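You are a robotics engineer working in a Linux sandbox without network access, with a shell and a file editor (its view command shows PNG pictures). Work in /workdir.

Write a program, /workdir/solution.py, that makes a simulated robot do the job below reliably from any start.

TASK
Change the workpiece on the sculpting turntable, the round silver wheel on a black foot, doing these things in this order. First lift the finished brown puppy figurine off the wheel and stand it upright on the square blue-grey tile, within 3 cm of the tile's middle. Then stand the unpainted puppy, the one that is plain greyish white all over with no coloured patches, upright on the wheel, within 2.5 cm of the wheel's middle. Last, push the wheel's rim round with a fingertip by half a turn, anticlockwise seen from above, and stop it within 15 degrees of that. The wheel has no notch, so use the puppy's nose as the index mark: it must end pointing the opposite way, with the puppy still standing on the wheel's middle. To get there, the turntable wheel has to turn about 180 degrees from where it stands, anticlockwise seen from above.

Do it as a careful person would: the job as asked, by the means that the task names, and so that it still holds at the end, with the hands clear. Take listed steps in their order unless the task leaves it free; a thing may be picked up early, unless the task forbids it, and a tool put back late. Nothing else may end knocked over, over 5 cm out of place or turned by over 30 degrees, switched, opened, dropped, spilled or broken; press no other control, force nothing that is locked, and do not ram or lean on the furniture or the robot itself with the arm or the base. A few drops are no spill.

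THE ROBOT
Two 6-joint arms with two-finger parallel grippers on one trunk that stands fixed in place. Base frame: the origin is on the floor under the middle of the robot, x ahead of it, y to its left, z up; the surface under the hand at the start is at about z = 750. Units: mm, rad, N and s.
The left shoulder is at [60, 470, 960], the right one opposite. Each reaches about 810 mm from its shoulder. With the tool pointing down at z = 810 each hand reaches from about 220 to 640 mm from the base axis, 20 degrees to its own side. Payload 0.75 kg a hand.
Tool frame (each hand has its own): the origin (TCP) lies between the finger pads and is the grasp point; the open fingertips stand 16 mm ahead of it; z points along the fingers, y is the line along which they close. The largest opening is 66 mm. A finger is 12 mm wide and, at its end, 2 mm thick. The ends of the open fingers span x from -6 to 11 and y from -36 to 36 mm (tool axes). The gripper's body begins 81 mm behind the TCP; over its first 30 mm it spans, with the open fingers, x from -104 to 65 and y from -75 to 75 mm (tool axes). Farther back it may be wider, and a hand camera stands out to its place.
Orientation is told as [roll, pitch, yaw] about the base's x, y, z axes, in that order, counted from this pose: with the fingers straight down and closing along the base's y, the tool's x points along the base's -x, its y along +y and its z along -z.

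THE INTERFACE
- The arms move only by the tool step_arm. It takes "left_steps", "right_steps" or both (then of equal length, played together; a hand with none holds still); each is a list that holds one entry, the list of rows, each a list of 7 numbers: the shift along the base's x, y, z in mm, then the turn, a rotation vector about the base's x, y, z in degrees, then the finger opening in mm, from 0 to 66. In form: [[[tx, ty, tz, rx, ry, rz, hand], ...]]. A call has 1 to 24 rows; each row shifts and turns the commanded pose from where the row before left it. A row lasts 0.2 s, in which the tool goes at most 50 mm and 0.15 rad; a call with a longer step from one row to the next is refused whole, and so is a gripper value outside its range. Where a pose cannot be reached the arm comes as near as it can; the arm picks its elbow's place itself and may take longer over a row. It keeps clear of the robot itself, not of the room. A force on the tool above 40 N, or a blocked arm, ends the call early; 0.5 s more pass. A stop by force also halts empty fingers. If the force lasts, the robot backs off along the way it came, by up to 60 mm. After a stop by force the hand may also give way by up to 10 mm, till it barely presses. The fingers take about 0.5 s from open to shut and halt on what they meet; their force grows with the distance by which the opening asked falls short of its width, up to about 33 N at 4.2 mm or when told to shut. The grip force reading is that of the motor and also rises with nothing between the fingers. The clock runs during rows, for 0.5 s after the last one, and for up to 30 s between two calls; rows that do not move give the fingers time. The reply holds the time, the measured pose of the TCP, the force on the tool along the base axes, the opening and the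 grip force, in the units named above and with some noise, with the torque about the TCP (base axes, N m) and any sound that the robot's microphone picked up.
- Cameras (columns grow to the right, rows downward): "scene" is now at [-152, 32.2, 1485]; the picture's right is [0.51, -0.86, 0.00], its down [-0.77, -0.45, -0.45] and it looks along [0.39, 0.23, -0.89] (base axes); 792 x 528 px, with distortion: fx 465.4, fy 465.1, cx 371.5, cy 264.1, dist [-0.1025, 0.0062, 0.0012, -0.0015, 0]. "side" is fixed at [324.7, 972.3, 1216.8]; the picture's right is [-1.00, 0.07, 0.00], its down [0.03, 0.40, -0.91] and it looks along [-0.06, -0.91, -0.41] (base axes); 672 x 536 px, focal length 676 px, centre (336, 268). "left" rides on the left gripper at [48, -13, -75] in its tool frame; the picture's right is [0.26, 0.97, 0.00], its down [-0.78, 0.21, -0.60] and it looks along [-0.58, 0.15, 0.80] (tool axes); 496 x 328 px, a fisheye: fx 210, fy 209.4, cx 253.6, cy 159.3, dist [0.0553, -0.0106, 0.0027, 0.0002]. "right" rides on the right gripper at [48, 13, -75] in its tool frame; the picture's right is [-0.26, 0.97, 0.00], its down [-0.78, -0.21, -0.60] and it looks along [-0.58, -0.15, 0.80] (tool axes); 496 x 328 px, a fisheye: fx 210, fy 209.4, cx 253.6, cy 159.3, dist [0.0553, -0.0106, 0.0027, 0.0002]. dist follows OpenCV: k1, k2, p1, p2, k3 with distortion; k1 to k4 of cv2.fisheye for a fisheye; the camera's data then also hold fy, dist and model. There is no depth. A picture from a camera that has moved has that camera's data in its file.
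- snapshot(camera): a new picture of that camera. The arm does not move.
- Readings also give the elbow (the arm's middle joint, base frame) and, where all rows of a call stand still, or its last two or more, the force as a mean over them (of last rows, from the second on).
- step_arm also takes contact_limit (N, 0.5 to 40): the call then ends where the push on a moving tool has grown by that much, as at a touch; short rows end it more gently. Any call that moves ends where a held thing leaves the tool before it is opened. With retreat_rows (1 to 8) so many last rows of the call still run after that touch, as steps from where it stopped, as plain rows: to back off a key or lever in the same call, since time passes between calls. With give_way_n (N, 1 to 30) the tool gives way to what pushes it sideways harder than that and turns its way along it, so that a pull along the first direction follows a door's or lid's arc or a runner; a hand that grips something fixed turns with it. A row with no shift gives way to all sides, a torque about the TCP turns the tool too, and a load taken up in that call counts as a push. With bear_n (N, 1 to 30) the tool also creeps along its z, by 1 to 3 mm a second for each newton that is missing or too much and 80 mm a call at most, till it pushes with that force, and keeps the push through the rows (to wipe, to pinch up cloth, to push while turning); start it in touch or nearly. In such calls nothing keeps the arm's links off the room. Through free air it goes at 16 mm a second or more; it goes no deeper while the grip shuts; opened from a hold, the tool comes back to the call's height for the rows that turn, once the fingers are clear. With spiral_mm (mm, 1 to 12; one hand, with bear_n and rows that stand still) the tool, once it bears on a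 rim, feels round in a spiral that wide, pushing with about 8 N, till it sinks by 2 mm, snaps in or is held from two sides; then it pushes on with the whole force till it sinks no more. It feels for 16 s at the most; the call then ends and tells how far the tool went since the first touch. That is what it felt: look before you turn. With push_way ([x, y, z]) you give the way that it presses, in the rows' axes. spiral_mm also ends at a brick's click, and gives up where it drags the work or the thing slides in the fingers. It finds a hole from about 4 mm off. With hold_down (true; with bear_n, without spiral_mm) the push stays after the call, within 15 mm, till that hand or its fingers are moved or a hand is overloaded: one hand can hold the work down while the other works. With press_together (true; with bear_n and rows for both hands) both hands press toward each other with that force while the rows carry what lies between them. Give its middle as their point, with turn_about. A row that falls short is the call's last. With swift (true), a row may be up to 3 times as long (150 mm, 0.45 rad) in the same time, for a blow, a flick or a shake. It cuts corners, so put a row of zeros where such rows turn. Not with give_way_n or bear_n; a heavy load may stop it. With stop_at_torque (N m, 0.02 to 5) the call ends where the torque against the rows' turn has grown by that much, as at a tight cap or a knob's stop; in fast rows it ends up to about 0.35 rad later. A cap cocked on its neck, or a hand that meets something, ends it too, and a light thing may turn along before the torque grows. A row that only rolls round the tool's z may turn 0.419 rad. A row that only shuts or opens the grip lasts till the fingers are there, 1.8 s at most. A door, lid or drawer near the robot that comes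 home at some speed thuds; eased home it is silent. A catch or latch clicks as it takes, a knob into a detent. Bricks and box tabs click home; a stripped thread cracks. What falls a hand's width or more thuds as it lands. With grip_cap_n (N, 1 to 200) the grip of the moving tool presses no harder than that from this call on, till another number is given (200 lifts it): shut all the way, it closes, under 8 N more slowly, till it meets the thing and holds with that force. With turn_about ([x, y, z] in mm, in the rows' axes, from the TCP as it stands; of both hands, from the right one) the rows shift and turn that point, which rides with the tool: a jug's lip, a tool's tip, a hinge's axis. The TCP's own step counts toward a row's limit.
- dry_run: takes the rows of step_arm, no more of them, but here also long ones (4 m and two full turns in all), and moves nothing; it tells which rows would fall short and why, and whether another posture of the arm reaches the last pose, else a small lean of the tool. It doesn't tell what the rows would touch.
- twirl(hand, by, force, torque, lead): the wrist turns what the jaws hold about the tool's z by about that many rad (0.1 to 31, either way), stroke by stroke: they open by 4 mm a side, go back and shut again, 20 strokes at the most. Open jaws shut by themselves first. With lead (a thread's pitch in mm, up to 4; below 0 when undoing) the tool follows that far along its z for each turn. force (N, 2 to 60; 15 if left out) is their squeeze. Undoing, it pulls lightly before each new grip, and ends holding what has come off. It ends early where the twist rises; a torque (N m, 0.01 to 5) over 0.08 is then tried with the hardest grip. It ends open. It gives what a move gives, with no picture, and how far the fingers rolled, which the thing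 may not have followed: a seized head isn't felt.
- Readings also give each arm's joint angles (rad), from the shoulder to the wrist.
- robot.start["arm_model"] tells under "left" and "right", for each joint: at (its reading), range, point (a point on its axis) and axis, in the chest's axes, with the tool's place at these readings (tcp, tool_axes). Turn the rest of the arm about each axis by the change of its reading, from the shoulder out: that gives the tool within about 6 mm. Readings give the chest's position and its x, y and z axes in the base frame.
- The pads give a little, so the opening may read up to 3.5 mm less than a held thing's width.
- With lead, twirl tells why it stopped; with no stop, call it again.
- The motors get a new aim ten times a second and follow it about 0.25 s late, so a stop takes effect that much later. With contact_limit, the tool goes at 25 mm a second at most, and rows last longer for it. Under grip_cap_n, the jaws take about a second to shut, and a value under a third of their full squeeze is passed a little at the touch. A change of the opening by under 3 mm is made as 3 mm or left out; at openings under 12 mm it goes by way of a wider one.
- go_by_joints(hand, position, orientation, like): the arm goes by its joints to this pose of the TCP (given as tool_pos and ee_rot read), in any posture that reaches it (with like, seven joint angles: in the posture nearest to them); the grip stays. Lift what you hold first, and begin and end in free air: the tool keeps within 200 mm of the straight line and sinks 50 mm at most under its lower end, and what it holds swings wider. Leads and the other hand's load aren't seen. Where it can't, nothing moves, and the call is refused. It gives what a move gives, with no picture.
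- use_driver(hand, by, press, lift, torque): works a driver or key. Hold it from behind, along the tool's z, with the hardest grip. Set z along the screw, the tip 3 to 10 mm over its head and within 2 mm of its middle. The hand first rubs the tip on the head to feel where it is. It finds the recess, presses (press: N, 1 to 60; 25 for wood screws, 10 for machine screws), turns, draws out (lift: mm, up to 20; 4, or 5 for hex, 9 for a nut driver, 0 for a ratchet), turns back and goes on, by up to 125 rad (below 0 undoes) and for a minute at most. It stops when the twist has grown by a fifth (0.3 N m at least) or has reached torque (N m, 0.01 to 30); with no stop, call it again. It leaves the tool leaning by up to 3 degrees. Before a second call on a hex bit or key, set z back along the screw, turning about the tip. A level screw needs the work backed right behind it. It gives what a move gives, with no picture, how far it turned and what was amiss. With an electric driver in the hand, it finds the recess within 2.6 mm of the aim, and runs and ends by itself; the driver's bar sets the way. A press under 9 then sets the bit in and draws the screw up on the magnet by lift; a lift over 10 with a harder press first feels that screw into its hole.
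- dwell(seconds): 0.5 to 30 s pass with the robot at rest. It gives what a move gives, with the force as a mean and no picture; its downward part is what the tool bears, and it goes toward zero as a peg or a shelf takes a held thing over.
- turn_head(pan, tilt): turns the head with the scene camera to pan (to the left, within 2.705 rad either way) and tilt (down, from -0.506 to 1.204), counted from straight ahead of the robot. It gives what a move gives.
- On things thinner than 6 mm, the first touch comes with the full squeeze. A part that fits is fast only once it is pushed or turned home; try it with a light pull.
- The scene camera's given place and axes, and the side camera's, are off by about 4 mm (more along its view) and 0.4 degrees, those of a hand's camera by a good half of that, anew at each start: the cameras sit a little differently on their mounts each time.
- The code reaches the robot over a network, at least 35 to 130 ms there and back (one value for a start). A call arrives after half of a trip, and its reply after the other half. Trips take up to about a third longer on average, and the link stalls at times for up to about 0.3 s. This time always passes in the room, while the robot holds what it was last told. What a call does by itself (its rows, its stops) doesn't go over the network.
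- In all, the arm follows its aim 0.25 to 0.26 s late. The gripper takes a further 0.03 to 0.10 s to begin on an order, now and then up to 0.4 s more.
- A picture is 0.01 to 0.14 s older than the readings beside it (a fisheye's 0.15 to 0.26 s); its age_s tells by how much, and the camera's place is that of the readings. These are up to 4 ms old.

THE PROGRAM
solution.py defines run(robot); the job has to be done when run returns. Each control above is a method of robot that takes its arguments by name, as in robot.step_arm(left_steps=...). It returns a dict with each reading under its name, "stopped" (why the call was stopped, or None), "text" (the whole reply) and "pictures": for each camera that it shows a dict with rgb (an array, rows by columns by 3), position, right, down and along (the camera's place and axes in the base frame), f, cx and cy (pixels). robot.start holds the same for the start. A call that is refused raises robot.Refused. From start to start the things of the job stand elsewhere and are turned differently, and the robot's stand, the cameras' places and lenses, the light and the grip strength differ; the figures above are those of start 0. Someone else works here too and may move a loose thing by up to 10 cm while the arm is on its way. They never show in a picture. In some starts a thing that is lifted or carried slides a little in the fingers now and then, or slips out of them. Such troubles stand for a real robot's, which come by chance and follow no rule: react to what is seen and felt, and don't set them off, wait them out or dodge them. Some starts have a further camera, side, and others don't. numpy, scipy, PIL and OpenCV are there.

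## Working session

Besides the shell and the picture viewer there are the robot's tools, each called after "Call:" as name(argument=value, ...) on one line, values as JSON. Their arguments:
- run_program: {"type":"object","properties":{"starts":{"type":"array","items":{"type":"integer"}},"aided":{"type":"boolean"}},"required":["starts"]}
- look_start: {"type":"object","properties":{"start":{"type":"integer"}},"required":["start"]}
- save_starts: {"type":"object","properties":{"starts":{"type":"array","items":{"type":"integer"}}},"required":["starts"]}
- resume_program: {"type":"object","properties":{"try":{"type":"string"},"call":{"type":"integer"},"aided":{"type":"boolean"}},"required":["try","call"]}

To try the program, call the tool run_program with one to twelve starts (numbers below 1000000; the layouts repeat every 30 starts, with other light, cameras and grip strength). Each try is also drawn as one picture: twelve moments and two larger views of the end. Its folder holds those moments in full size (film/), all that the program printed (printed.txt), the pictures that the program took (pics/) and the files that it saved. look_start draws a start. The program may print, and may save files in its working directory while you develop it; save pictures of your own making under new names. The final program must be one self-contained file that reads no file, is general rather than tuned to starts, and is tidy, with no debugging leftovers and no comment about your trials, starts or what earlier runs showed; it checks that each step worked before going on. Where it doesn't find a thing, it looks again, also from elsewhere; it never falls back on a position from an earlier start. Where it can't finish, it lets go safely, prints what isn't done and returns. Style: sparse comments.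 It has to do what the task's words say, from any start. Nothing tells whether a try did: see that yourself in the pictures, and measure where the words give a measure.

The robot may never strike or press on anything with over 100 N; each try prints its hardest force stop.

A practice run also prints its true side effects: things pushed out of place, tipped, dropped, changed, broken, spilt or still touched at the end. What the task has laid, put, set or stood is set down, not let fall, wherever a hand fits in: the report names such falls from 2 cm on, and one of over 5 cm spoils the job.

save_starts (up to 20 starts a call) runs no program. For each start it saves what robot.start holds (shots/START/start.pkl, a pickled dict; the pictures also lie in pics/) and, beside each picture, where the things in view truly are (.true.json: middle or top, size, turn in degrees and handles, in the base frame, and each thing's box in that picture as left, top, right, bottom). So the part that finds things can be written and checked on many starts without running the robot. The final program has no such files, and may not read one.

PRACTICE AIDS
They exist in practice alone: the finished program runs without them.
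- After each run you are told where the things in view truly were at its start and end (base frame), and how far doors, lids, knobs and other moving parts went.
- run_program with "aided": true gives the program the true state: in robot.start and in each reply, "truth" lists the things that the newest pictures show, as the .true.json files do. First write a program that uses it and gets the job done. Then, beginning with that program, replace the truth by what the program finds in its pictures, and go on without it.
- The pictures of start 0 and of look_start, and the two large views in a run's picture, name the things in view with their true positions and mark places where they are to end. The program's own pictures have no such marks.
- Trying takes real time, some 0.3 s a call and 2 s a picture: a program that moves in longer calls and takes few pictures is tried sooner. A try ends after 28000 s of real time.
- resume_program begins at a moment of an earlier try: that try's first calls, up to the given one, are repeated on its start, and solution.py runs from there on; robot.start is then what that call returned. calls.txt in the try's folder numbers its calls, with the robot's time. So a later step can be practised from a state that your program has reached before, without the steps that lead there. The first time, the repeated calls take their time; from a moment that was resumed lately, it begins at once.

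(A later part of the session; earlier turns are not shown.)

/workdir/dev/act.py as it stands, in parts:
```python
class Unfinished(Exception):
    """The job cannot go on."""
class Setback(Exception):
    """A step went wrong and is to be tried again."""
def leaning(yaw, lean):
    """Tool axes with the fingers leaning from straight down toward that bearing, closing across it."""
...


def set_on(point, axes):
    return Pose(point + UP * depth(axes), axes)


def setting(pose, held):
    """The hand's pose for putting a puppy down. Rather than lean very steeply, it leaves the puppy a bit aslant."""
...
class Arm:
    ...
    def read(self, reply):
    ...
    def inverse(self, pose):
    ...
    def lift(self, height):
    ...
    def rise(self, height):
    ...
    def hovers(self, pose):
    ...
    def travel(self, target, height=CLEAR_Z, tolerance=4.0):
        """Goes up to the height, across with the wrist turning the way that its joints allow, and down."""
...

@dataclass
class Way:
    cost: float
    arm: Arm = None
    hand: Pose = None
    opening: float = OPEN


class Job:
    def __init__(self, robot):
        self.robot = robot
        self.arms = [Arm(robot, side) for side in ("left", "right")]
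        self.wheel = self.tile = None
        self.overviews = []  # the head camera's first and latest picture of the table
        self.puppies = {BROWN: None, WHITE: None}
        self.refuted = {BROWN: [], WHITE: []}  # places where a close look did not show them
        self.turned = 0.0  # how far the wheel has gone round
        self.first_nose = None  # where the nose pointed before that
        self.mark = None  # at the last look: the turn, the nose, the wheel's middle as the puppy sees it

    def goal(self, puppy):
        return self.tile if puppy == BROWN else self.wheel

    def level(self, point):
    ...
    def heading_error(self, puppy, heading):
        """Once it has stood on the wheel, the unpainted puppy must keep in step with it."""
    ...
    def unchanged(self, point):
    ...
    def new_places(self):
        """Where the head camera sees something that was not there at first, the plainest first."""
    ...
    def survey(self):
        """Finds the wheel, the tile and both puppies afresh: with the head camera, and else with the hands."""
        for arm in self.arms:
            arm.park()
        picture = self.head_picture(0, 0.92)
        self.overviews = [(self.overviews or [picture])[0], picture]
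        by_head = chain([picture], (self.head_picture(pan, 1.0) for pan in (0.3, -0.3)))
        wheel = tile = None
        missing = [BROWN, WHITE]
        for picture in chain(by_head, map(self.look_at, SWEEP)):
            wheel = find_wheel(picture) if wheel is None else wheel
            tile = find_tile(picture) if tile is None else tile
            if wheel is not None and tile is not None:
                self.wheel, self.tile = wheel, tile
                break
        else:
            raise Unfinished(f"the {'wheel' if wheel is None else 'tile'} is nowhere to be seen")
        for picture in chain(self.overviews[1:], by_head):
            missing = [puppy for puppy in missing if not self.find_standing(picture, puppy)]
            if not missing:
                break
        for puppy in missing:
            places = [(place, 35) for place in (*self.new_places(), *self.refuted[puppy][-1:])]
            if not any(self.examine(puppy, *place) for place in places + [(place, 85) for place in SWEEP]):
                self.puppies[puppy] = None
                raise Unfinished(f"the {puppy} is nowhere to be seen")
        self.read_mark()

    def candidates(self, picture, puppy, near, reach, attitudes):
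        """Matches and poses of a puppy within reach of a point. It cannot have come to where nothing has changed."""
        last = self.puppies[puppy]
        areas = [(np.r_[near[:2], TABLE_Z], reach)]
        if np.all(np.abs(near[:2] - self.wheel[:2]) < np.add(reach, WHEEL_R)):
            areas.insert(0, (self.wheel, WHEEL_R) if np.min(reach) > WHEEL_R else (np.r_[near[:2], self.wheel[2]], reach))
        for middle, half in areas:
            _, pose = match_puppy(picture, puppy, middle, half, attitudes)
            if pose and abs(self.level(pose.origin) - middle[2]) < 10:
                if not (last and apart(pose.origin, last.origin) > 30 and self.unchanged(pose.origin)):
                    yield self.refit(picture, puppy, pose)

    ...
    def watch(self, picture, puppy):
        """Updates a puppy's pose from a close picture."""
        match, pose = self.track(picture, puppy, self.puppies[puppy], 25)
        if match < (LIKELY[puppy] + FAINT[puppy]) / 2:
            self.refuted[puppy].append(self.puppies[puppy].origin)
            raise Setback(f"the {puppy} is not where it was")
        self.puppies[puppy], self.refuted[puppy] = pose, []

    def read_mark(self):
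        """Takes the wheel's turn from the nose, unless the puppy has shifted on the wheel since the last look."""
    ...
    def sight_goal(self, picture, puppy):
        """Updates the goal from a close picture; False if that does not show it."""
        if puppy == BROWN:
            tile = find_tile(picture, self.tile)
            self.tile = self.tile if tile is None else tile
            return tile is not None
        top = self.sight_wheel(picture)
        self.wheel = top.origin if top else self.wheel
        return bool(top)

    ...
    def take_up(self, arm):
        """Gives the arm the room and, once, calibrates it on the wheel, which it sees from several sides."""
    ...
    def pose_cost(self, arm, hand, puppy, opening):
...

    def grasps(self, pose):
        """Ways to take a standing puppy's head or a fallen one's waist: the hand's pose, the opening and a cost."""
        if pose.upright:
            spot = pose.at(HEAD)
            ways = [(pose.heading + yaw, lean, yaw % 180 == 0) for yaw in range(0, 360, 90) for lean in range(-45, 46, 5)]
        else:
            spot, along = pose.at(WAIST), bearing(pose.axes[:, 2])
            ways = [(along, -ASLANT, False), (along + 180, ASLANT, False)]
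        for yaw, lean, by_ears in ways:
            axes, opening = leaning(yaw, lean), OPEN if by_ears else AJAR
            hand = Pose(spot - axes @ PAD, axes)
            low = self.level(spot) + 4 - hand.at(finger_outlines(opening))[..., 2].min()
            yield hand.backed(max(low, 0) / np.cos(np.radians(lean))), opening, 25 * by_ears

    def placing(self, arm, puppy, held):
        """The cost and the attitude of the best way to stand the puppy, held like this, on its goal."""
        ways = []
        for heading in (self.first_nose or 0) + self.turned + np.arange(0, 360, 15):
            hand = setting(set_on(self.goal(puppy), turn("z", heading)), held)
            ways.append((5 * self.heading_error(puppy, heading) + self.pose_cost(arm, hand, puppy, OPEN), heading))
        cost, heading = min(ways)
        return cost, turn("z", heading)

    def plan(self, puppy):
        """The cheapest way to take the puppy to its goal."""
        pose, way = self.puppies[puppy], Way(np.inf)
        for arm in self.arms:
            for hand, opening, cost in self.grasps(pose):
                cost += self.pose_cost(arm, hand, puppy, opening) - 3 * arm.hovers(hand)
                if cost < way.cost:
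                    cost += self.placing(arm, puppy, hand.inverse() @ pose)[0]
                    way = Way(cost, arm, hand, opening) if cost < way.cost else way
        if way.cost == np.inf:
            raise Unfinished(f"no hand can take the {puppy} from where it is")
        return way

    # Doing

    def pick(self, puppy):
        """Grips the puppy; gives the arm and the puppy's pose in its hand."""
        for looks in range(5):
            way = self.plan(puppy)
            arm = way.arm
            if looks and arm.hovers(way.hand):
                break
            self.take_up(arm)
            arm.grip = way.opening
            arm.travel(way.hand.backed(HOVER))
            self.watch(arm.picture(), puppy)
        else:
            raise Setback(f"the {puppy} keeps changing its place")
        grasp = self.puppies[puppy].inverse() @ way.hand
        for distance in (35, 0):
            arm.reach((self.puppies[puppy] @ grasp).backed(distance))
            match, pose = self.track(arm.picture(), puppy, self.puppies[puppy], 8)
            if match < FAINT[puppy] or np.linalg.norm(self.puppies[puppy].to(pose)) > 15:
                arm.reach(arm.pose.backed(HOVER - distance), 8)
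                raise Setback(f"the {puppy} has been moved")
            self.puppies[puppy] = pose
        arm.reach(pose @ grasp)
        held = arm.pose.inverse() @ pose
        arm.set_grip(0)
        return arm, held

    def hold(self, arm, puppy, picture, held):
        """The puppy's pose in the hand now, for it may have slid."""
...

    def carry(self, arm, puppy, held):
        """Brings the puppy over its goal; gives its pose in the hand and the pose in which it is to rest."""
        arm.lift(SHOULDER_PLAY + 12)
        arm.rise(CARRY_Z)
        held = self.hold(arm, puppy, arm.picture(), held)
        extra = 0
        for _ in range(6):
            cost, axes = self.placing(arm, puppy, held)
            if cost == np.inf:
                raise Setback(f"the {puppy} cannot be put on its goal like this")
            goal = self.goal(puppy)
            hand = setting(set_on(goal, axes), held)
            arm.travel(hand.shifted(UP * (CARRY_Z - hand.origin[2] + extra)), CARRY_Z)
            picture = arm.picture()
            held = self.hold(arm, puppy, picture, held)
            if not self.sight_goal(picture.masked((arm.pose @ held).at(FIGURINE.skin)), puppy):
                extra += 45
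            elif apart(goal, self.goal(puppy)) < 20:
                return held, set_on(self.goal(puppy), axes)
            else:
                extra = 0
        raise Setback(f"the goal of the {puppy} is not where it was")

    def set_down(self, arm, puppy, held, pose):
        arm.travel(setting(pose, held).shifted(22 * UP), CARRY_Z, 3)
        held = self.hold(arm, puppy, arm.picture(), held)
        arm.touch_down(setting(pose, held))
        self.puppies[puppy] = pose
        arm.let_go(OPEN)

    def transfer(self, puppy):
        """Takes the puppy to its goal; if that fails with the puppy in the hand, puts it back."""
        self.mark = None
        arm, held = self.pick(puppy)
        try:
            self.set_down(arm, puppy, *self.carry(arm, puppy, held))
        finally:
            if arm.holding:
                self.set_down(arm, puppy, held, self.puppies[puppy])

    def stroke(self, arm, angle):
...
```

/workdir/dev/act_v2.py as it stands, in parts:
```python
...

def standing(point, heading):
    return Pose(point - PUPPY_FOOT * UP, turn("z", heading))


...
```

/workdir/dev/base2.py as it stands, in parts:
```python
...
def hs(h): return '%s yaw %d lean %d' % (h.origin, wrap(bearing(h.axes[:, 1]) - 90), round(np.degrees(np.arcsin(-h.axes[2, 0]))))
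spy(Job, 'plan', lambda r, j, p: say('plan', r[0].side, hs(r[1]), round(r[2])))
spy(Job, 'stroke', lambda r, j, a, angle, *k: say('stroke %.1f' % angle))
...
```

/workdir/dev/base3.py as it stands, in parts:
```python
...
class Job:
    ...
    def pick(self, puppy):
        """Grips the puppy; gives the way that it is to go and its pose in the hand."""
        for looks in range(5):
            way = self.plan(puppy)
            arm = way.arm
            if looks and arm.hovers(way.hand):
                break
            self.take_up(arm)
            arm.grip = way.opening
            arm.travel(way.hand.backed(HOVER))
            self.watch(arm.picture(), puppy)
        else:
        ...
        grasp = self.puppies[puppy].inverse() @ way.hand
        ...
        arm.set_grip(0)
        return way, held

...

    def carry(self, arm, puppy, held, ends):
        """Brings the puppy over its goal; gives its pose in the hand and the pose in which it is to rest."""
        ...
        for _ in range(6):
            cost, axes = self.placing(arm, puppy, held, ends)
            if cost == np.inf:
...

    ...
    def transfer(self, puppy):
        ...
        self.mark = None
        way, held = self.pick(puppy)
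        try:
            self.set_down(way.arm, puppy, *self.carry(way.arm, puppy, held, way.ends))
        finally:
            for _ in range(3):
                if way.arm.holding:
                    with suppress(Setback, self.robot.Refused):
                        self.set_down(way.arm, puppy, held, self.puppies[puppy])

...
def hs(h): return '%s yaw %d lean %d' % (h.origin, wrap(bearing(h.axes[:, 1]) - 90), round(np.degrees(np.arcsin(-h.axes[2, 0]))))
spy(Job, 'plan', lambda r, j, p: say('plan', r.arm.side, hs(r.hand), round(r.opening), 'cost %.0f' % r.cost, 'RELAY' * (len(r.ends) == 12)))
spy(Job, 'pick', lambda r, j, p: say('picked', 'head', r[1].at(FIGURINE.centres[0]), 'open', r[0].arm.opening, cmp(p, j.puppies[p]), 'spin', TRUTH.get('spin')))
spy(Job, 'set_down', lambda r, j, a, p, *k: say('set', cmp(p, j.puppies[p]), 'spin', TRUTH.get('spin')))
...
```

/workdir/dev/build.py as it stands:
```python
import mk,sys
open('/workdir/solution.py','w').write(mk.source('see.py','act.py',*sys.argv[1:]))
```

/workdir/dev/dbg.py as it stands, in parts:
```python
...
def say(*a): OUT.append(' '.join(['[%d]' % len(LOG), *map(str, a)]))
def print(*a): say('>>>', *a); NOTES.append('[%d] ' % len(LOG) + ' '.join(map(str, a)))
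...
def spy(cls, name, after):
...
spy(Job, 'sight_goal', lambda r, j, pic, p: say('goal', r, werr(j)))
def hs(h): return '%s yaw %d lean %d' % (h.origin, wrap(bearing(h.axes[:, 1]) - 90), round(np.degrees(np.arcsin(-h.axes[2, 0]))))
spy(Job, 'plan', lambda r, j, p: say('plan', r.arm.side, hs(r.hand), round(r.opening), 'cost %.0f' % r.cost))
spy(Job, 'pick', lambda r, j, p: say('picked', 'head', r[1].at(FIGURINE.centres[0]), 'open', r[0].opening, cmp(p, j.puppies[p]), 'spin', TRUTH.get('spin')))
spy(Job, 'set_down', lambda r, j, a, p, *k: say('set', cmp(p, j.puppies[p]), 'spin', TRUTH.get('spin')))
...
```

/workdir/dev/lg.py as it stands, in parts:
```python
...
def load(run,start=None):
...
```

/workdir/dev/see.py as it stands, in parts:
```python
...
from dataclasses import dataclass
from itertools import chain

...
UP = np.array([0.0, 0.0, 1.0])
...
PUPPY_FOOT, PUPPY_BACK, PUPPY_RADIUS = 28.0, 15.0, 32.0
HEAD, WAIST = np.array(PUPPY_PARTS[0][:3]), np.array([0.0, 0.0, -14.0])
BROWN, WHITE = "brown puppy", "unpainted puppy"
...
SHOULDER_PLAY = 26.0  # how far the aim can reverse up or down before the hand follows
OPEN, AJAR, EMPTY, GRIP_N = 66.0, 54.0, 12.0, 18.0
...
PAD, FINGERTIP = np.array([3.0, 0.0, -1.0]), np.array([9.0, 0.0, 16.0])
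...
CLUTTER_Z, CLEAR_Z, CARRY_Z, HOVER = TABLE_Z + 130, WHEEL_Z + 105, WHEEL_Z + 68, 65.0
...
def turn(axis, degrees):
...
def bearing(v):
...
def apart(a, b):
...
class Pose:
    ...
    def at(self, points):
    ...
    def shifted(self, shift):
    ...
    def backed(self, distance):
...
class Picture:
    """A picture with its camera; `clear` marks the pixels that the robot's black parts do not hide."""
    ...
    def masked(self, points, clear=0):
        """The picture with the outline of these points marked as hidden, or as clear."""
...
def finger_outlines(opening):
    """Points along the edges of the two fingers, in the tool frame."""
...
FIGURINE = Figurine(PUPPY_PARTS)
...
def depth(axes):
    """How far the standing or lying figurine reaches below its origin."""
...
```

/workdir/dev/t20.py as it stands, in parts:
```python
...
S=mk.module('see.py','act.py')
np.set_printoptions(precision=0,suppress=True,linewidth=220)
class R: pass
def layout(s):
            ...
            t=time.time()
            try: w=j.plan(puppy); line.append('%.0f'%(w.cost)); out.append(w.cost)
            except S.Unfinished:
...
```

```bash
cd /workdir/dev; cat > ed.py <<'E'
def edit(path, pairs):
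    s=open(path).read()
    for a,b in pairs:
        assert s.count(a)==1,(s.count(a),a)
        s=s.replace(a,b)
    open(path,'w').write(s)
def between(path,a,b,text):
    s=open(path).read(); i=s.index(a); j=s.index(b,i)
    open(path,'w').write(s[:i]+text+s[j:])
E
python - <<'E'
from ed import *
between('act.py','    def grasps(self, pose):','    # Doing','''    def grasps(self, pose):
        """Ways to take a standing puppy's head or a fallen one's waist: the hand's pose, the opening and a cost."""
        if pose.upright:
            spot, yaws, leans = pose.at(HEAD), pose.heading + np.arange(0, 360, 90), range(-45, 46, 5)
        else:
            spot, yaws, leans = pose.at(WAIST), bearing(pose.axes[:, 2]) + np.array([0, 180]), range(-20, 21, 10)
        for yaw, lean in product(yaws, leans):
            axes = leaning(yaw, lean)
            by_ears = pose.upright and abs(axes[:, 1] @ pose.axes[:, 1]) > 0.7
            hand, opening = Pose(spot - axes @ PAD, axes), OPEN if by_ears else AJAR
            low = self.level(spot) + 4 - hand.at(finger_outlines(opening))[..., 2].min()
            yield hand.backed(max(low, 0) / np.cos(np.radians(lean))), opening, 25 * by_ears

    def placing(self, arm, puppy, held, ends):
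        """The cost and the attitude of the best way to put the puppy, held like this, on its goal."""
        hands = (setting(set_on(self.goal(puppy), axes), held) for _, axes in ends)
        costs = [cost + self.pose_cost(arm, hand, puppy, OPEN) for (cost, _), hand in zip(ends, hands)]
        return min(costs), ends[np.argmin(costs)][1]

    def best_way(self, puppy, pose, ends):
        """The cheapest way to take the puppy from this pose to its goal, in one of the attitudes with their costs."""
        way = Way(np.inf)
        for arm in self.arms:
            for hand, opening, cost in self.grasps(pose):
                cost += self.pose_cost(arm, hand, puppy, opening) - 3 * arm.hovers(hand)
                if cost < way.cost:
                    cost += self.placing(arm, puppy, hand.inverse() @ pose, ends)[0]
                    way = Way(cost, arm, hand, opening, ends) if cost < way.cost else way
        return way

    def plan(self, puppy):
        """The way to stand the puppy on its goal or, if it lies awkwardly, to lay it there for a second grasp."""
        pose = self.puppies[puppy]
        headings = (self.first_nose or 0) + self.turned + np.arange(0, 360, 15)
        upright = [(5 * self.heading_error(puppy, heading) * pose.upright, turn("z", heading)) for heading in headings]
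        way = self.best_way(puppy, pose, upright)
        if way.cost == np.inf and not pose.upright:
            lying = [turn("z", yaw) @ pose.axes for yaw in range(0, 360, 30)]
            costs = [self.best_way(puppy, set_on(self.wheel, axes), upright).cost for axes in lying]
            way = self.best_way(puppy, pose, list(zip(costs, lying)))
        if way.cost == np.inf:
            raise Unfinished(f"no hand can take the {puppy} from where it is")
        return way

''')
edit('see.py',[('import chain','import chain, product')])
edit('act.py',[
('''    opening: float = OPEN
''','''    opening: float = OPEN
    ends: list = None
'''),
('''        return self.tile if puppy == BROWN else self.wheel
''','''        """A fallen puppy is first stood on the wheel, whose height lets the hand lean far."""
        return self.tile if puppy == BROWN and self.puppies[BROWN].upright else self.wheel
'''),
('''        if puppy == BROWN:
            tile = find''','''        if self.goal(puppy) is self.tile:
            tile = find'''),
('"""Grips the puppy; gives the arm and the puppy\'s pose in its hand."""','"""Grips the puppy; gives the way that it is to go and its pose in the hand."""'),
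('return arm, held','return way, held'),
('def carry(self, arm, puppy, held):','def carry(self, arm, puppy, held, ends):'),
('self.placing(arm, puppy, held)','self.placing(arm, puppy, held, ends)'),
('''        arm, held = self.pick(puppy)
        try:
            self.set_down(arm, puppy, *self.carry(arm, puppy, held))
        finally:
            if arm.holding:
                self.set_down(arm, puppy, held, self.puppies[puppy])
''','''        way, held = self.pick(puppy)
        try:
            self.set_down(way.arm, puppy, *self.carry(way.arm, puppy, held, way.ends))
        finally:
            if way.arm.holding:
                self.set_down(way.arm, puppy, held, self.puppies[puppy])
'''),
])
edit('dbg.py',[("'cost %.0f' % r.cost))","'cost %.0f' % r.cost, 'RELAY' * (len(r.ends) == 12)))"),("r[0].opening","r[0].arm.opening")])
edit('t20.py',[("line.append('%.0f'%(w.cost))","line.append('%s%.0f/%d'%('R'*(len(w.ends)==12),w.cost,round(w.hand.lean)))")])
E
python t20.py
```

```text
70.0 52.0
0 l 5 | 83/-20 73/-10 48/20 74/20 r 3 | 57/20 76/-10 57/20 66/20 0.1s
1 l 7 | 80/0 64/-10 R82/20 54/20 r 5 | Xpick(318,-82,w107,h107) 56/20 57/20 57/20 0.1s
2 l 4 | 46/20 88/10 51/20 64/-20 r 1 | 64/20 100/10 96/10 Xpick(404,-136,w92,h5) 0.7s
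3 l 2 | 53/0 64/-10 49/20 72/10 r 11 | 54/20 67/0 63/0 Xpick(409,-51,w102,h-20) 0.6s
4 l 2 | 54/20 92/-10 47/20 75/20 r 4 | 59/20 65/20 59/20 234/10 0.0s
5 l 4 | Xpick(317,43,w107,h70) 66/20 77/-10 113/10 r 4 | 81/20 70/20 59/20 110/10 0.0s
6 l 4 | 96/10 93/10 50/-20 Xpick(316,74,w91,h40) r 4 | 102/-10 59/20 64/20 57/20 0.1s
7 l 4 | 59/20 54/20 40/-20 55/20 r 4 | 118/10 73/20 56/20 68/20 0.0s
8 l 4 | 74/10 44/20 64/-10 78/-10 r 4 | 69/20 99/20 60/-20 99/20 0.1s
9 l 7 | 55/20 59/20 72/20 57/20 r 3 | Xpick(334,-117,w108,h-87) 64/20 Xpick(323,-61,w97,h95) 59/20 0.1s
10 l 5 | 55/-20 84/-10 116/10 97/20 r 4 | 57/20 61/20 95/20 108/-10 0.0s
11 l 5 | 59/20 58/20 53/20 59/20 r 2 | Xpick(399,-43,w98,h-161) 94/20 57/20 57/20 0.1s
12 l 5 | 102/-10 54/20 68/20 50/-20 r 3 | 60/20 68/20 86/10 101/10 0.1s
13 r 2 | Xpick(238,19,w177,h71) 54/20 88/10 55/20 r 2 | 60/-20 76/0 77/0 58/20 0.1s
14 l 5 | 71/20 46/20 61/-20 82/-10 r 5 | 97/10 59/20 57/20 61/20 0.0s
15 l 1 | 60/-20 72/20 60/-20 54/20 r 6 | Xpick(407,-35,w93,h42) 100/10 240/10 102/-10 0.0s
16 l 2 | 71/20 60/-20 55/20 55/20 r 12 | 57/20 55/20 109/10 62/20 0.1s
17 l 1 | Xpick(426,76,w94,h143) 97/10 111/0 75/10 r 2 | 102/-10 55/20 Xpick(377,-109,w109,h-156) 57/20 0.0s
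18 l 2 | 56/20 71/0 64/20 63/0 r 25 | 52/20 79/0 53/20 55/20 0.1s
19 l 3 | 75/20 64/20 53/20 58/20 r 2 | 102/10 85/10 66/20 57/20 0.1s
[ 64.  89. 113.] 0.075
```

```bash
cd /workdir/dev; python - <<'E'
from ed import *
between('act.py','    def placing(self, arm','    # Doing','''    def placing(self, arm, puppy, held):
        """The cost and the heading of the best way to stand the puppy, held like this, on its goal."""
        ways = []
        for heading in (self.first_nose or 0) + self.turned + np.arange(0, 360, 15):
            hand = setting(standing(self.goal(puppy), heading), held)
            error = self.heading_error(puppy, heading) if self.puppies[puppy].upright else 0
            ways.append((5 * error + self.pose_cost(arm, hand, puppy, OPEN), heading))
        return min(ways)

    def plan(self, puppy):
        """The arm, the hand's pose and its opening with which the puppy is best taken to its goal."""
        pose, least, way = self.puppies[puppy], np.inf, None
        for arm, (hand, opening, cost) in product(self.arms, self.grasps(pose)):
            cost += self.pose_cost(arm, hand, puppy, opening) - 3 * arm.hovers(hand)
            if cost < least:
                cost += self.placing(arm, puppy, hand.inverse() @ pose)[0]
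            if cost < least:
                least, way = cost, (arm, hand, opening)
        if way is None:
            raise Unfinished(f"no hand can take the {puppy} from where it is")
        return way

''')
between('act.py','@dataclass\nclass Way','class Job','')
between('act.py','    def pick(self','        grasp = ','''    def pick(self, puppy):
        """Grips the puppy; gives the arm and the puppy's pose in its hand."""
        for looks in range(5):
            arm, hand, opening = self.plan(puppy)
            if looks and arm.hovers(hand):
                break
            self.take_up(arm)
            arm.grip = opening
            arm.travel(hand.backed(HOVER))
            self.watch(arm.picture(), puppy)
        else:
            raise Setback(f"the {puppy} keeps changing its place")
''')
between('act.py','    def carry(self','    def set_down','''    def carry(self, arm, puppy, held):
        """Brings the puppy over its goal; gives its pose in the hand and the pose in which it is to stand."""
        arm.lift(SHOULDER_PLAY + 12)
        arm.rise(CARRY_Z)
        held = self.hold(arm, puppy, arm.picture(), held)
        extra = 0
        for _ in range(6):
            cost, heading = self.placing(arm, puppy, held)
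            if cost == np.inf:
                raise Setback(f"the {puppy} cannot be stood on its goal like this")
            goal = self.goal(puppy)
            hand = setting(standing(goal, heading), held)
            arm.travel(hand.shifted(UP * (CARRY_Z - hand.origin[2] + extra)), CARRY_Z)
            picture = arm.picture()
            held = self.hold(arm, puppy, picture, held)
            picture = picture.masked((arm.pose @ held).at(FIGURINE.skin))
            if self.puppies[puppy].upright and not self.sight_goal(picture, puppy):
                extra += 45
            elif apart(goal, self.goal(puppy)) < 20:
                return held, standing(self.goal(puppy), heading)
            else:
                extra = 0
        raise Setback(f"the goal of the {puppy} is not where it was")

''')
edit('act.py',[
('''def set_on(point, axes):
    return Pose(point + UP * depth(axes), axes)
''','''def standing(point, heading):
    return Pose(point + UP * PUPPY_FOOT, turn("z", heading))
'''),
('if self.goal(puppy) is self.tile:','if puppy == BROWN:'),
('@ way.hand','@ hand'),
('return way, held','return arm, held'),
('''        way, held = self.pick(puppy)
        try:
            self.set_down(way.arm, puppy, *self.carry(way.arm, puppy, held, way.ends))
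        finally:
            if way.arm.holding:
                self.set_down(way.arm, puppy, held, self.puppies[puppy])
''','''        arm, held = self.pick(puppy)
        try:
            self.set_down(arm, puppy, *self.carry(arm, puppy, held))
        finally:
            if arm.holding:
                self.set_down(arm, puppy, held, self.puppies[puppy])
'''),
])
edit('dbg.py',[("say('plan', r.arm.side, hs(r.hand), round(r.opening), 'cost %.0f' % r.cost, 'RELAY' * (len(r.ends) == 12)))","say('plan', r[0].side, hs(r[1]), round(r[2])))"),("r[0].arm.opening","r[0].opening"),
("round(np.degrees(np.arcsin(-h.axes[2, 0])))","round(h.lean)"),
("spy(Job, 'pick',","spy(Job, 'carry', lambda r, j, a, p, h: say('over', hs(setting(r[1], r[0]))))\nspy(Job, 'new_places', lambda r, j: say('new', r.tolist()))\nspy(Job, 'pick',")])
E
cat > t26.py <<'E'
import sys,lg,mk,ds,numpy as np,cv2
from t20 import *
for run,s in ((15,11),(15,13),(15,18),(15,19),(13,14),(14,14),(14,18),(14,16),(14,12)):
    st,L=lg.load(run,s); first=None; n=0; j=layout(s); T={}
    for i,(name,_,k,r) in enumerate(L):
        if name=='turn_head' and k['pan']==0:
            r=L[i+1][3]; p=S.Picture(r['pictures']['scene'])
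            for t in r['truth']:
                if 'centre' in t: T[t['name']]=np.array(t['centre'])
            first=first or p; j.overviews=[first,p]; n+=1
            if n>5: break
            b,u=T['brown puppy figurine'],T['unpainted puppy figurine']
            print(run,s,i+2,b,u,j.unchanged(b),j.unchanged(u),[j.unchanged(x) for x in (np.array([274.,162,770]),j.wheel+[0,75,-20])],'new',j.new_places()[:,:2].tolist())
E
python t26.py
```

```text
Traceback (most recent call last):
  File "/workdir/dev/t26.py", line 4, in <module>
    st,L=lg.load(run,s); first=None; n=0; j=layout(s); T={}
                                            ~~~~~~^^^
  File "/workdir/dev/t20.py", line 13, in layout
    j.puppies={S.BROWN:S.set_on(j.wheel,S.turn('z',0)),S.WHITE:S.set_on(np.r_[c('unpainted puppy figurine')[:2],750],S.turn('z',T['unpainted puppy figurine']['yaw']-90))}
                       ^^^^^^^^
AttributeError: module 'S' has no attribute 'set_on'
```

```bash
cd /workdir/dev; sed -i "s/^class R: pass/class R: pass\nS.set_on=lambda p,a:S.Pose(p+S.UP*S.depth(a),a)/" t20.py; python t26.py
```

```text
15 11 4 [368.  50. 817.] [389. -74. 776.] True True [np.True_, np.True_] new []
15 11 27 [356.  22. 817.] [389. -74. 776.] False True [np.True_, np.True_] new [[352.0, 36.0]]
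15 11 47 [328. 134. 765.] [389. -74. 776.] False True [np.True_, np.False_] new [[336.0, 124.0], [360.0, 48.0]]
15 11 73 [328. 134. 765.] [389. -74. 776.] False True [np.True_, np.False_] new [[332.0, 128.0], [360.0, 48.0], [604.0, 80.0], [604.0, -224.0]]
15 11 107 [306. 131. 765.] [389. -74. 776.] False True [np.False_, np.True_] new [[308.0, 124.0], [356.0, 48.0]]
15 13 4 [ 368. -100.  817.] [ 413. -302.  776.] True True [np.False_, np.True_] new []
15 13 42 [317.  72. 769.] [ 413. -302.  776.] False True [np.True_, np.True_] new [[324.0, 32.0], [360.0, -120.0]]
15 18 4 [418.  50. 817.] [ 313. -114.  776.] True True [np.True_, np.True_] new []
15 18 49 [417. 152. 765.] [ 313. -114.  776.] False True [np.True_, np.False_] new [[428.0, 132.0], [412.0, 40.0]]
15 18 77 [417. 152. 765.] [ 313. -114.  776.] False True [np.True_, np.False_] new [[428.0, 132.0], [408.0, 44.0], [224.0, 336.0], [560.0, 448.0]]
15 19 4 [368. -50. 817.] [ 378. -262.  776.] True True [np.True_, np.True_] new []
15 19 48 [328.  94. 771.] [ 378. -262.  776.] False True [np.True_, np.True_] new [[308.0, 88.0], [360.0, -52.0]]
15 19 104 [362. 105. 771.] [ 378. -262.  776.] False True [np.False_, np.True_] new [[360.0, -56.0], [336.0, 108.0], [596.0, -120.0], [488.0, -100.0]]
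15 19 135 [362. 105. 771.] [ 378. -262.  776.] False True [np.False_, np.True_] new [[340.0, 104.0], [360.0, -56.0], [288.0, 176.0]]
15 19 160 [362. 105. 771.] [ 378. -262.  776.] False True [np.False_, np.True_] new [[360.0, -56.0], [336.0, 104.0], [288.0, 176.0], [492.0, -100.0]]
13 14 5 [368.  50. 817.] [ 393. -214.  776.] True True [np.True_, np.True_] new []
13 14 50 [349. 106. 817.] [ 393. -214.  776.] False True [np.True_, np.False_] new [[340.0, 96.0], [352.0, 44.0]]
13 14 97 [270. 280. 782.] [ 393. -214.  776.] False True [np.True_, np.True_] new [[284.0, 292.0], [352.0, 44.0]]
13 14 153 [270. 280. 782.] [ 138. -112.  848.] False False [np.True_, np.True_] new [[284.0, 292.0], [352.0, 44.0], [376.0, -216.0]]
13 14 190 [270. 280. 782.] [ 144. -116.  848.] False False [np.True_, np.True_] new [[284.0, 292.0], [352.0, 40.0], [596.0, -4.0], [372.0, -216.0]]
14 14 4 [368.  50. 817.] [ 393. -214.  776.] True True [np.True_, np.True_] new []
14 14 60 [270. 282. 782.] [ 393. -214.  776.] False True [np.True_, np.True_] new [[284.0, 296.0], [356.0, 40.0]]
14 14 132 [270. 282. 782.] [369.  49. 817.] False False [np.True_, np.True_] new [[284.0, 296.0], [384.0, 56.0], [376.0, -212.0]]
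14 14 194 [270. 282. 782.] [371.  51. 817.] False False [np.True_, np.True_] new [[284.0, 296.0], [384.0, 52.0], [376.0, -216.0]]
14 18 4 [418.  50. 817.] [ 313. -114.  776.] True True [np.True_, np.True_] new []
14 18 73 [486. 244. 782.] [ 313. -114.  776.] False True [np.True_, np.True_] new [[480.0, 240.0], [412.0, 40.0]]
14 18 131 [486. 244. 782.] [419.  52. 817.] False False [np.True_, np.True_] new [[480.0, 236.0], [444.0, 40.0], [304.0, -124.0]]
14 18 153 [486. 244. 782.] [418.  50. 817.] False False [np.True_, np.True_] new [[484.0, 240.0], [440.0, 64.0], [304.0, -124.0]]
14 18 159 [486. 244. 782.] [418.  50. 817.] False False [np.True_, np.True_] new [[484.0, 240.0], [440.0, 64.0], [304.0, -124.0]]
14 16 4 [368.  50. 817.] [ 316. -155.  776.] True True [np.True_, np.True_] new []
14 16 62 [435. 223. 782.] [ 316. -155.  776.] False True [np.True_, np.True_] new [[432.0, 220.0], [360.0, 40.0]]
14 16 142 [435. 223. 782.] [370.  50. 817.] False False [np.True_, np.True_] new [[432.0, 220.0], [392.0, 52.0], [304.0, -160.0]]
14 16 203 [435. 223. 782.] [370.  50. 817.] False False [np.True_, np.True_] new [[432.0, 220.0], [380.0, 64.0], [304.0, -164.0]]
14 12 4 [368.   0. 817.] [ 359. -256.  776.] True True [np.False_, np.True_] new []
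14 12 64 [305. 305. 782.] [ 359. -256.  776.] False True [np.True_, np.True_] new [[336.0, 324.0], [364.0, -4.0]]
14 12 129 [305. 305. 782.] [370.   0. 817.] False False [np.True_, np.True_] new [[336.0, 324.0], [392.0, 16.0], [352.0, -248.0]]
14 12 188 [305. 305. 782.] [370.  -1. 817.] False False [np.True_, np.True_] new [[336.0, 324.0], [360.0, -12.0], [352.0, -248.0], [608.0, 156.0]]
```

```bash
cd /workdir/dev; python - <<'E'
from ed import *
edit('act.py',[
('''        self.refuted = {BROWN: [], WHITE: []}  # places where a close look did not show them
''','''        self.confirmed = set()  # the puppies that a close look has shown
        self.refuted = {BROWN: [], WHITE: []}  # places where it has not
'''),
('''        last = self.puppies[puppy]
        areas =''','''        last = self.puppies[puppy] if puppy in self.confirmed else None
        areas ='''),
('''self.refuted[puppy] = pose, []
''','''self.refuted[puppy] = pose, []
        self.confirmed.add(puppy)
'''),
('places = [(place, 35) for','places = [(place, 50) for'),
])
E
python build.py dbg.py drop.py; cat sm.py
```

```text
import sys,glob,re,lg,numpy as np,ev
for f in sorted(glob.glob(f'/workdir/runs/{int(sys.argv[1]):03d}_*')):
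    s=int(f.split('start')[1]); t=open(f+'/debug.txt').read()
    g=lambda pat:[float(x) for x in re.findall(pat,t)]
    mn=lambda v:'%.2f'%min(v) if v else '-'
    print(s,'miss',g(r'miss ([\d.]+)'),'refit b',mn([x for x in g(r'track \d+ b m ([\d.]+)') if x>.35]),'u',mn([x for x in g(r'track \d+ u m ([\d.]+)') if x>.3]),'hold b',mn(g(r'hold b m ([\d.]+)')),'u',mn(g(r'hold u m ([\d.]+)')),
      'touch',[float(z.split()[-1]) for z in re.findall(r' z \[([^\]]*)\]',t)],'strokes',re.findall(r'stroke ([-\d.]+) spin ([-\d.]+)',t),'cost',max(g(r'cost (-?\d+)')),t.strip().split('\n')[-1])
    for e in ev.events(sys.argv[1],s): print('    ',e[:150])
    for l in t.split('\n'):
        if '>>>' in l and 'Done' not in l: print('    ',l[:150])
```

Call:
run_program(starts=[41,43,48,49], aided=true)

```text
start 41: the program ran to its end; ended at 518 s after 257 calls; force stops 0; side effects: none; picture: runs/016_start41/film.png
truly, at the start (base frame, mm): brown puppy figurine middle [368.0, 50.0, 817.0], turned 90.0 degrees; grey work tile middle [301.0, 342.0, 753.0], turned 43.0 degrees; unpainted puppy figurine middle [389.0, -74.0, 776.0], turned 68.0 degrees; sculpting turntable top [370.0, 50.0, 791.0], turned 90.0 degrees; turntable wheel middle [370.0, 50.0, 786.0], turned to 0.0 degrees (shut 0.0, open 360.0); steel tool cup middle [470.0, 405.0, 795.0], turned 90.0 degrees; sculpting turntable middle [370.0, 50.0, 765.0], turned 90.0 degrees; crumpled tissue middle [582.0, 376.0, 760.0]; black saucepan middle [705.0, 179.0, 817.0], turned -36.0 degrees; clay berry pot middle [563.0, -28.0, 775.0], turned 170.0 degrees; white tile middle [638.0, 222.0, 755.0], turned 93.0 degrees; clay pebble pot middle [569.0, -84.0, 775.0], turned 130.0 degrees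; checked drying tray middle [560.0, -40.0, 754.0], turned 90.0 degrees; clay flower pot middle [575.0, -140.0, 775.0], turned 90.0 degrees; white clay disc middle [598.0, 433.0, 754.0]; peach clay ball middle [562.0, 510.0, 765.0]
truly, at the end (base frame, mm): brown puppy figurine middle [303.0, 342.0, 782.0], turned 149.0 degrees; grey work tile middle [301.0, 342.0, 753.0], turned 43.0 degrees; unpainted puppy figurine middle [369.0, 63.0, 817.0], turned -68.0 degrees; sculpting turntable top [365.0, 55.0, 791.0], turned -117.0 degrees; turntable wheel middle [365.0, 55.0, 786.0], turned to 153.3 degrees (shut 0.0, open 360.0); steel tool cup middle [470.0, 405.0, 795.0], turned 90.0 degrees; peach clay ball middle [562.0, 510.0, 765.0]; small wire coil middle [564.0, 508.0, 755.0], turned 90.0 degrees; patterned mug middle [470.0, 663.0, 797.0], turned 150.0 degrees; crumpled tissue middle [582.0, 376.0, 760.0]; white clay disc middle [598.0, 433.0, 754.0]; short pink modelling tool middle [644.0, 512.0, 754.0], turned 96.0 degrees; long-nose pliers handle middle [624.0, 593.0, 755.0], turned to -0.0 degrees (shut 0.0, open 14.0); yellow paint dish middle [645.0, -310.0, 756.0], turned 90.0 degrees; white tile middle [638.0, 222.0, 755.0], turned 93.0 degrees; sculpting turntable middle [365.0, 55.0, 765.0], turned 89.0 degrees
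truly, parts that move: turntable wheel turns from 0 (shut) to 360 (open) degrees: 0 at the start, -24 to 153.3 on the way, 153.3 at the end; long-nose pliers handle turns from 0 (shut) to 14 (open) degrees: -0 at the start, -0 to -0 on the way, -0 at the end
[37] Looking again: dropped
[122] Looking again: dropped
[257] Done.

start 43: the program ran to its end; ended at 710 s after 263 calls; force stops 0; side effects: blank puppy tipped; blank puppy was dropped, not set down; unpainted puppy figurine was let fall 9 cm into its place; picture: runs/016_start43/film.png
truly, at the start (base frame, mm): brown puppy figurine middle [368.0, -100.0, 817.0], turned 90.0 degrees; grey work tile middle [256.0, 58.0, 753.0], turned 101.0 degrees; unpainted puppy figurine middle [413.0, -302.0, 776.0], turned 8.0 degrees; sculpting turntable top [370.0, -100.0, 791.0], turned 90.0 degrees; turntable wheel middle [370.0, -100.0, 786.0], turned to 0.0 degrees (shut 0.0, open 360.0); sculpting turntable middle [370.0, -100.0, 765.0], turned 90.0 degrees; clay flower pot middle [575.0, -290.0, 775.0], turned 90.0 degrees; clay pebble pot middle [569.0, -234.0, 775.0], turned 130.0 degrees; clay berry pot middle [563.0, -178.0, 775.0], turned 170.0 degrees; checked drying tray middle [560.0, -190.0, 754.0], turned 90.0 degrees; steel tool cup middle [470.0, 255.0, 795.0], turned 90.0 degrees; pink paint dish middle [645.0, -385.0, 756.0], turned 90.0 degrees; yellow paint dish middle [645.0, -460.0, 756.0], turned 90.0 degrees
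truly, at the end (base frame, mm): brown puppy figurine middle [258.0, 55.0, 782.0], turned -59.0 degrees; grey work tile middle [256.0, 58.0, 753.0], turned 101.0 degrees; unpainted puppy figurine middle [511.0, -254.0, 771.0], turned 53.0 degrees; sculpting turntable top [376.0, -103.0, 791.0], turned 93.0 degrees; turntable wheel middle [376.0, -103.0, 786.0], turned to 3.3 degrees (shut 0.0, open 360.0); patterned mug middle [470.0, 513.0, 797.0], turned 150.0 degrees; steel tool cup middle [470.0, 255.0, 795.0], turned 90.0 degrees; peach clay ball middle [562.0, 360.0, 765.0]; yellow clay punch middle [573.0, 428.0, 763.0], turned 90.0 degrees; red clay punch middle [578.0, 416.0, 763.0], turned 90.0 degrees; small clear box middle [575.0, 422.0, 759.0], turned 125.0 degrees; small wire coil middle [564.0, 358.0, 755.0], turned 90.0 degrees; clay flower pot middle [575.0, -290.0, 775.0], turned 90.0 degrees; clay pebble pot middle [569.0, -234.0, 775.0], turned 130.0 degrees; clear clay press plate middle [468.0, 675.0, 767.0], turned 98.0 degrees; sealed white clay pack middle [582.0, 569.0, 757.0]
truly, parts that move: turntable wheel turns from 0 (shut) to 360 (open) degrees: 0 at the start, -1.2 to 6.3 on the way, 3.3 at the end; long-nose pliers handle turns from 0 (shut) to 14 (open) degrees: -0 at the start, -0 to -0 on the way, -0 at the end
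[38] Looking again: dropped
[186] Looking again: dropped
[263] Stopped, as the unpainted puppy is nowhere to be seen. Not done: stand the unpainted puppy on the wheel; push the wheel round by half a turn.

start 48: the program ran to its end; ended at 889 s after 432 calls; force stops 0; side effects: none; picture: runs/016_start48/film.png
truly, at the start (base frame, mm): brown puppy figurine middle [418.0, 50.0, 817.0], turned 90.0 degrees; grey work tile middle [490.0, 244.0, 753.0], turned 58.0 degrees; unpainted puppy figurine middle [313.0, -114.0, 776.0], turned 44.0 degrees; sculpting turntable top [420.0, 50.0, 791.0], turned 90.0 degrees; turntable wheel middle [420.0, 50.0, 786.0], turned to 0.0 degrees (shut 0.0, open 360.0); sculpting turntable middle [420.0, 50.0, 765.0], turned 90.0 degrees; steel tool cup middle [520.0, 405.0, 795.0], turned 90.0 degrees; crumpled tissue middle [632.0, 376.0, 760.0]; white tile middle [688.0, 222.0, 755.0], turned 93.0 degrees; black saucepan middle [755.0, 179.0, 817.0], turned -36.0 degrees; clay berry pot middle [613.0, -28.0, 775.0], turned 170.0 degrees; clay pebble pot middle [619.0, -84.0, 775.0], turned 130.0 degrees; clay flower pot middle [625.0, -140.0, 775.0], turned 90.0 degrees; checked drying tray middle [610.0, -40.0, 754.0], turned 90.0 degrees; white clay disc middle [648.0, 433.0, 754.0]; peach clay ball middle [612.0, 511.0, 765.0]
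truly, at the end (base frame, mm): brown puppy figurine middle [487.0, 245.0, 782.0], turned 162.0 degrees; grey work tile middle [490.0, 244.0, 753.0], turned 58.0 degrees; unpainted puppy figurine middle [421.0, 36.0, 817.0], turned 72.0 degrees; sculpting turntable top [418.0, 40.0, 791.0], turned -87.0 degrees; turntable wheel middle [418.0, 40.0, 786.0], turned to 183.3 degrees (shut 0.0, open 360.0); steel tool cup middle [520.0, 405.0, 795.0], turned 90.0 degrees; patterned mug middle [520.0, 664.0, 797.0], turned 150.0 degrees; peach clay ball middle [612.0, 511.0, 765.0]; small wire coil middle [614.0, 508.0, 755.0], turned 90.0 degrees; crumpled tissue middle [632.0, 376.0, 760.0]; white clay disc middle [648.0, 433.0, 754.0]; short pink modelling tool middle [694.0, 512.0, 754.0], turned 96.0 degrees; long-nose pliers handle middle [674.0, 594.0, 755.0], turned to -0.0 degrees (shut 0.0, open 14.0)
truly, parts that move: turntable wheel turns from 0 (shut) to 360 (open) degrees: 0 at the start, -5.4 to 183.3 on the way, 183.3 at the end; long-nose pliers handle turns from 0 (shut) to 14 (open) degrees: -0 at the start, -0 to -0 on the way, -0 at the end
[40] Looking again: dropped
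[273] Looking again: dropped
[432] Done.

start 49: the program ran to its end; ended at 1234 s after 568 calls; force stops 5, the hardest at 48 N; side effects: none; picture: runs/016_start49/film.png
truly, at the start (base frame, mm): brown puppy figurine middle [368.0, -50.0, 817.0], turned 90.0 degrees; grey work tile middle [357.0, 108.0, 753.0], turned 90.0 degrees; unpainted puppy figurine middle [378.0, -262.0, 776.0], turned 31.0 degrees; sculpting turntable top [370.0, -50.0, 791.0], turned 90.0 degrees; turntable wheel middle [370.0, -50.0, 786.0], turned to 0.0 degrees (shut 0.0, open 360.0); sculpting turntable middle [370.0, -50.0, 765.0], turned 90.0 degrees; steel tool cup middle [470.0, 305.0, 795.0], turned 90.0 degrees; clay pebble pot middle [569.0, -184.0, 775.0], turned 130.0 degrees; clay flower pot middle [575.0, -240.0, 775.0], turned 90.0 degrees; clay berry pot middle [563.0, -128.0, 775.0], turned 170.0 degrees; checked drying tray middle [560.0, -140.0, 754.0], turned 90.0 degrees; black saucepan middle [705.0, 79.0, 817.0], turned -36.0 degrees; white tile middle [638.0, 122.0, 755.0], turned 93.0 degrees; crumpled tissue middle [582.0, 276.0, 760.0]; pink paint dish middle [645.0, -335.0, 756.0], turned 90.0 degrees; white clay disc middle [598.0, 333.0, 754.0]
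truly, at the end (base frame, mm): brown puppy figurine middle [353.0, 116.0, 782.0], turned -76.0 degrees; grey work tile middle [356.0, 115.0, 753.0], turned 91.0 degrees; unpainted puppy figurine middle [373.0, -49.0, 817.0], turned -90.0 degrees; sculpting turntable top [370.0, -50.0, 791.0], turned -101.0 degrees; turntable wheel middle [370.0, -50.0, 786.0], turned to 169.3 degrees (shut 0.0, open 360.0); steel tool cup middle [470.0, 305.0, 795.0], turned 90.0 degrees; patterned mug middle [470.0, 564.0, 797.0], turned 150.0 degrees; peach clay ball middle [562.0, 411.0, 765.0]; small wire coil middle [564.0, 408.0, 755.0], turned 90.0 degrees; yellow clay punch middle [572.0, 478.0, 763.0], turned 90.0 degrees; red clay punch middle [577.0, 466.0, 763.0], turned 90.0 degrees; small clear box middle [575.0, 472.0, 759.0], turned 125.0 degrees; white clay disc middle [598.0, 333.0, 754.0]; crumpled tissue middle [582.0, 276.0, 760.0]; clay flower pot middle [575.0, -240.0, 775.0], turned 90.0 degrees; long-nose pliers handle middle [624.0, 494.0, 755.0], turned to -0.0 degrees (shut 0.0, open 14.0)
truly, parts that move: turntable wheel turns from 0 (shut) to 360 (open) degrees: 0 at the start, -15.4 to 169.3 on the way, 169.3 at the end; long-nose pliers handle turns from 0 (shut) to 14 (open) degrees: -0 at the start, -0 to -0 on the way, -0 at the end; spray button slides from 0 (shut) to 4 (open) mm: -0 at the start, -0 to -0 on the way, -0 at the end
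[104] Looking again: stopped in row 3 (left hand): the force on the tool passed its limit at 40 N (the readings are from after the stop); the commanded pose is now the measured one
[135] Looking again: stopped in row 2 (left hand): the force on the tool passed its limit at 48 N (the readings are from after the stop); the commanded pose is now the measured one
[166] Looking again: stopped in row 3 (left hand): the force on the tool passed its limit at 41 N (the readings are from after the stop); the commanded pose is now the measured one
[199] Looking again: stopped in row 2 (left hand): the force on the tool passed its limit at 46 N (the readings are from after the stop); the commanded pose is now the measured one
[358] Looking again: dropped
[568] Done.
```

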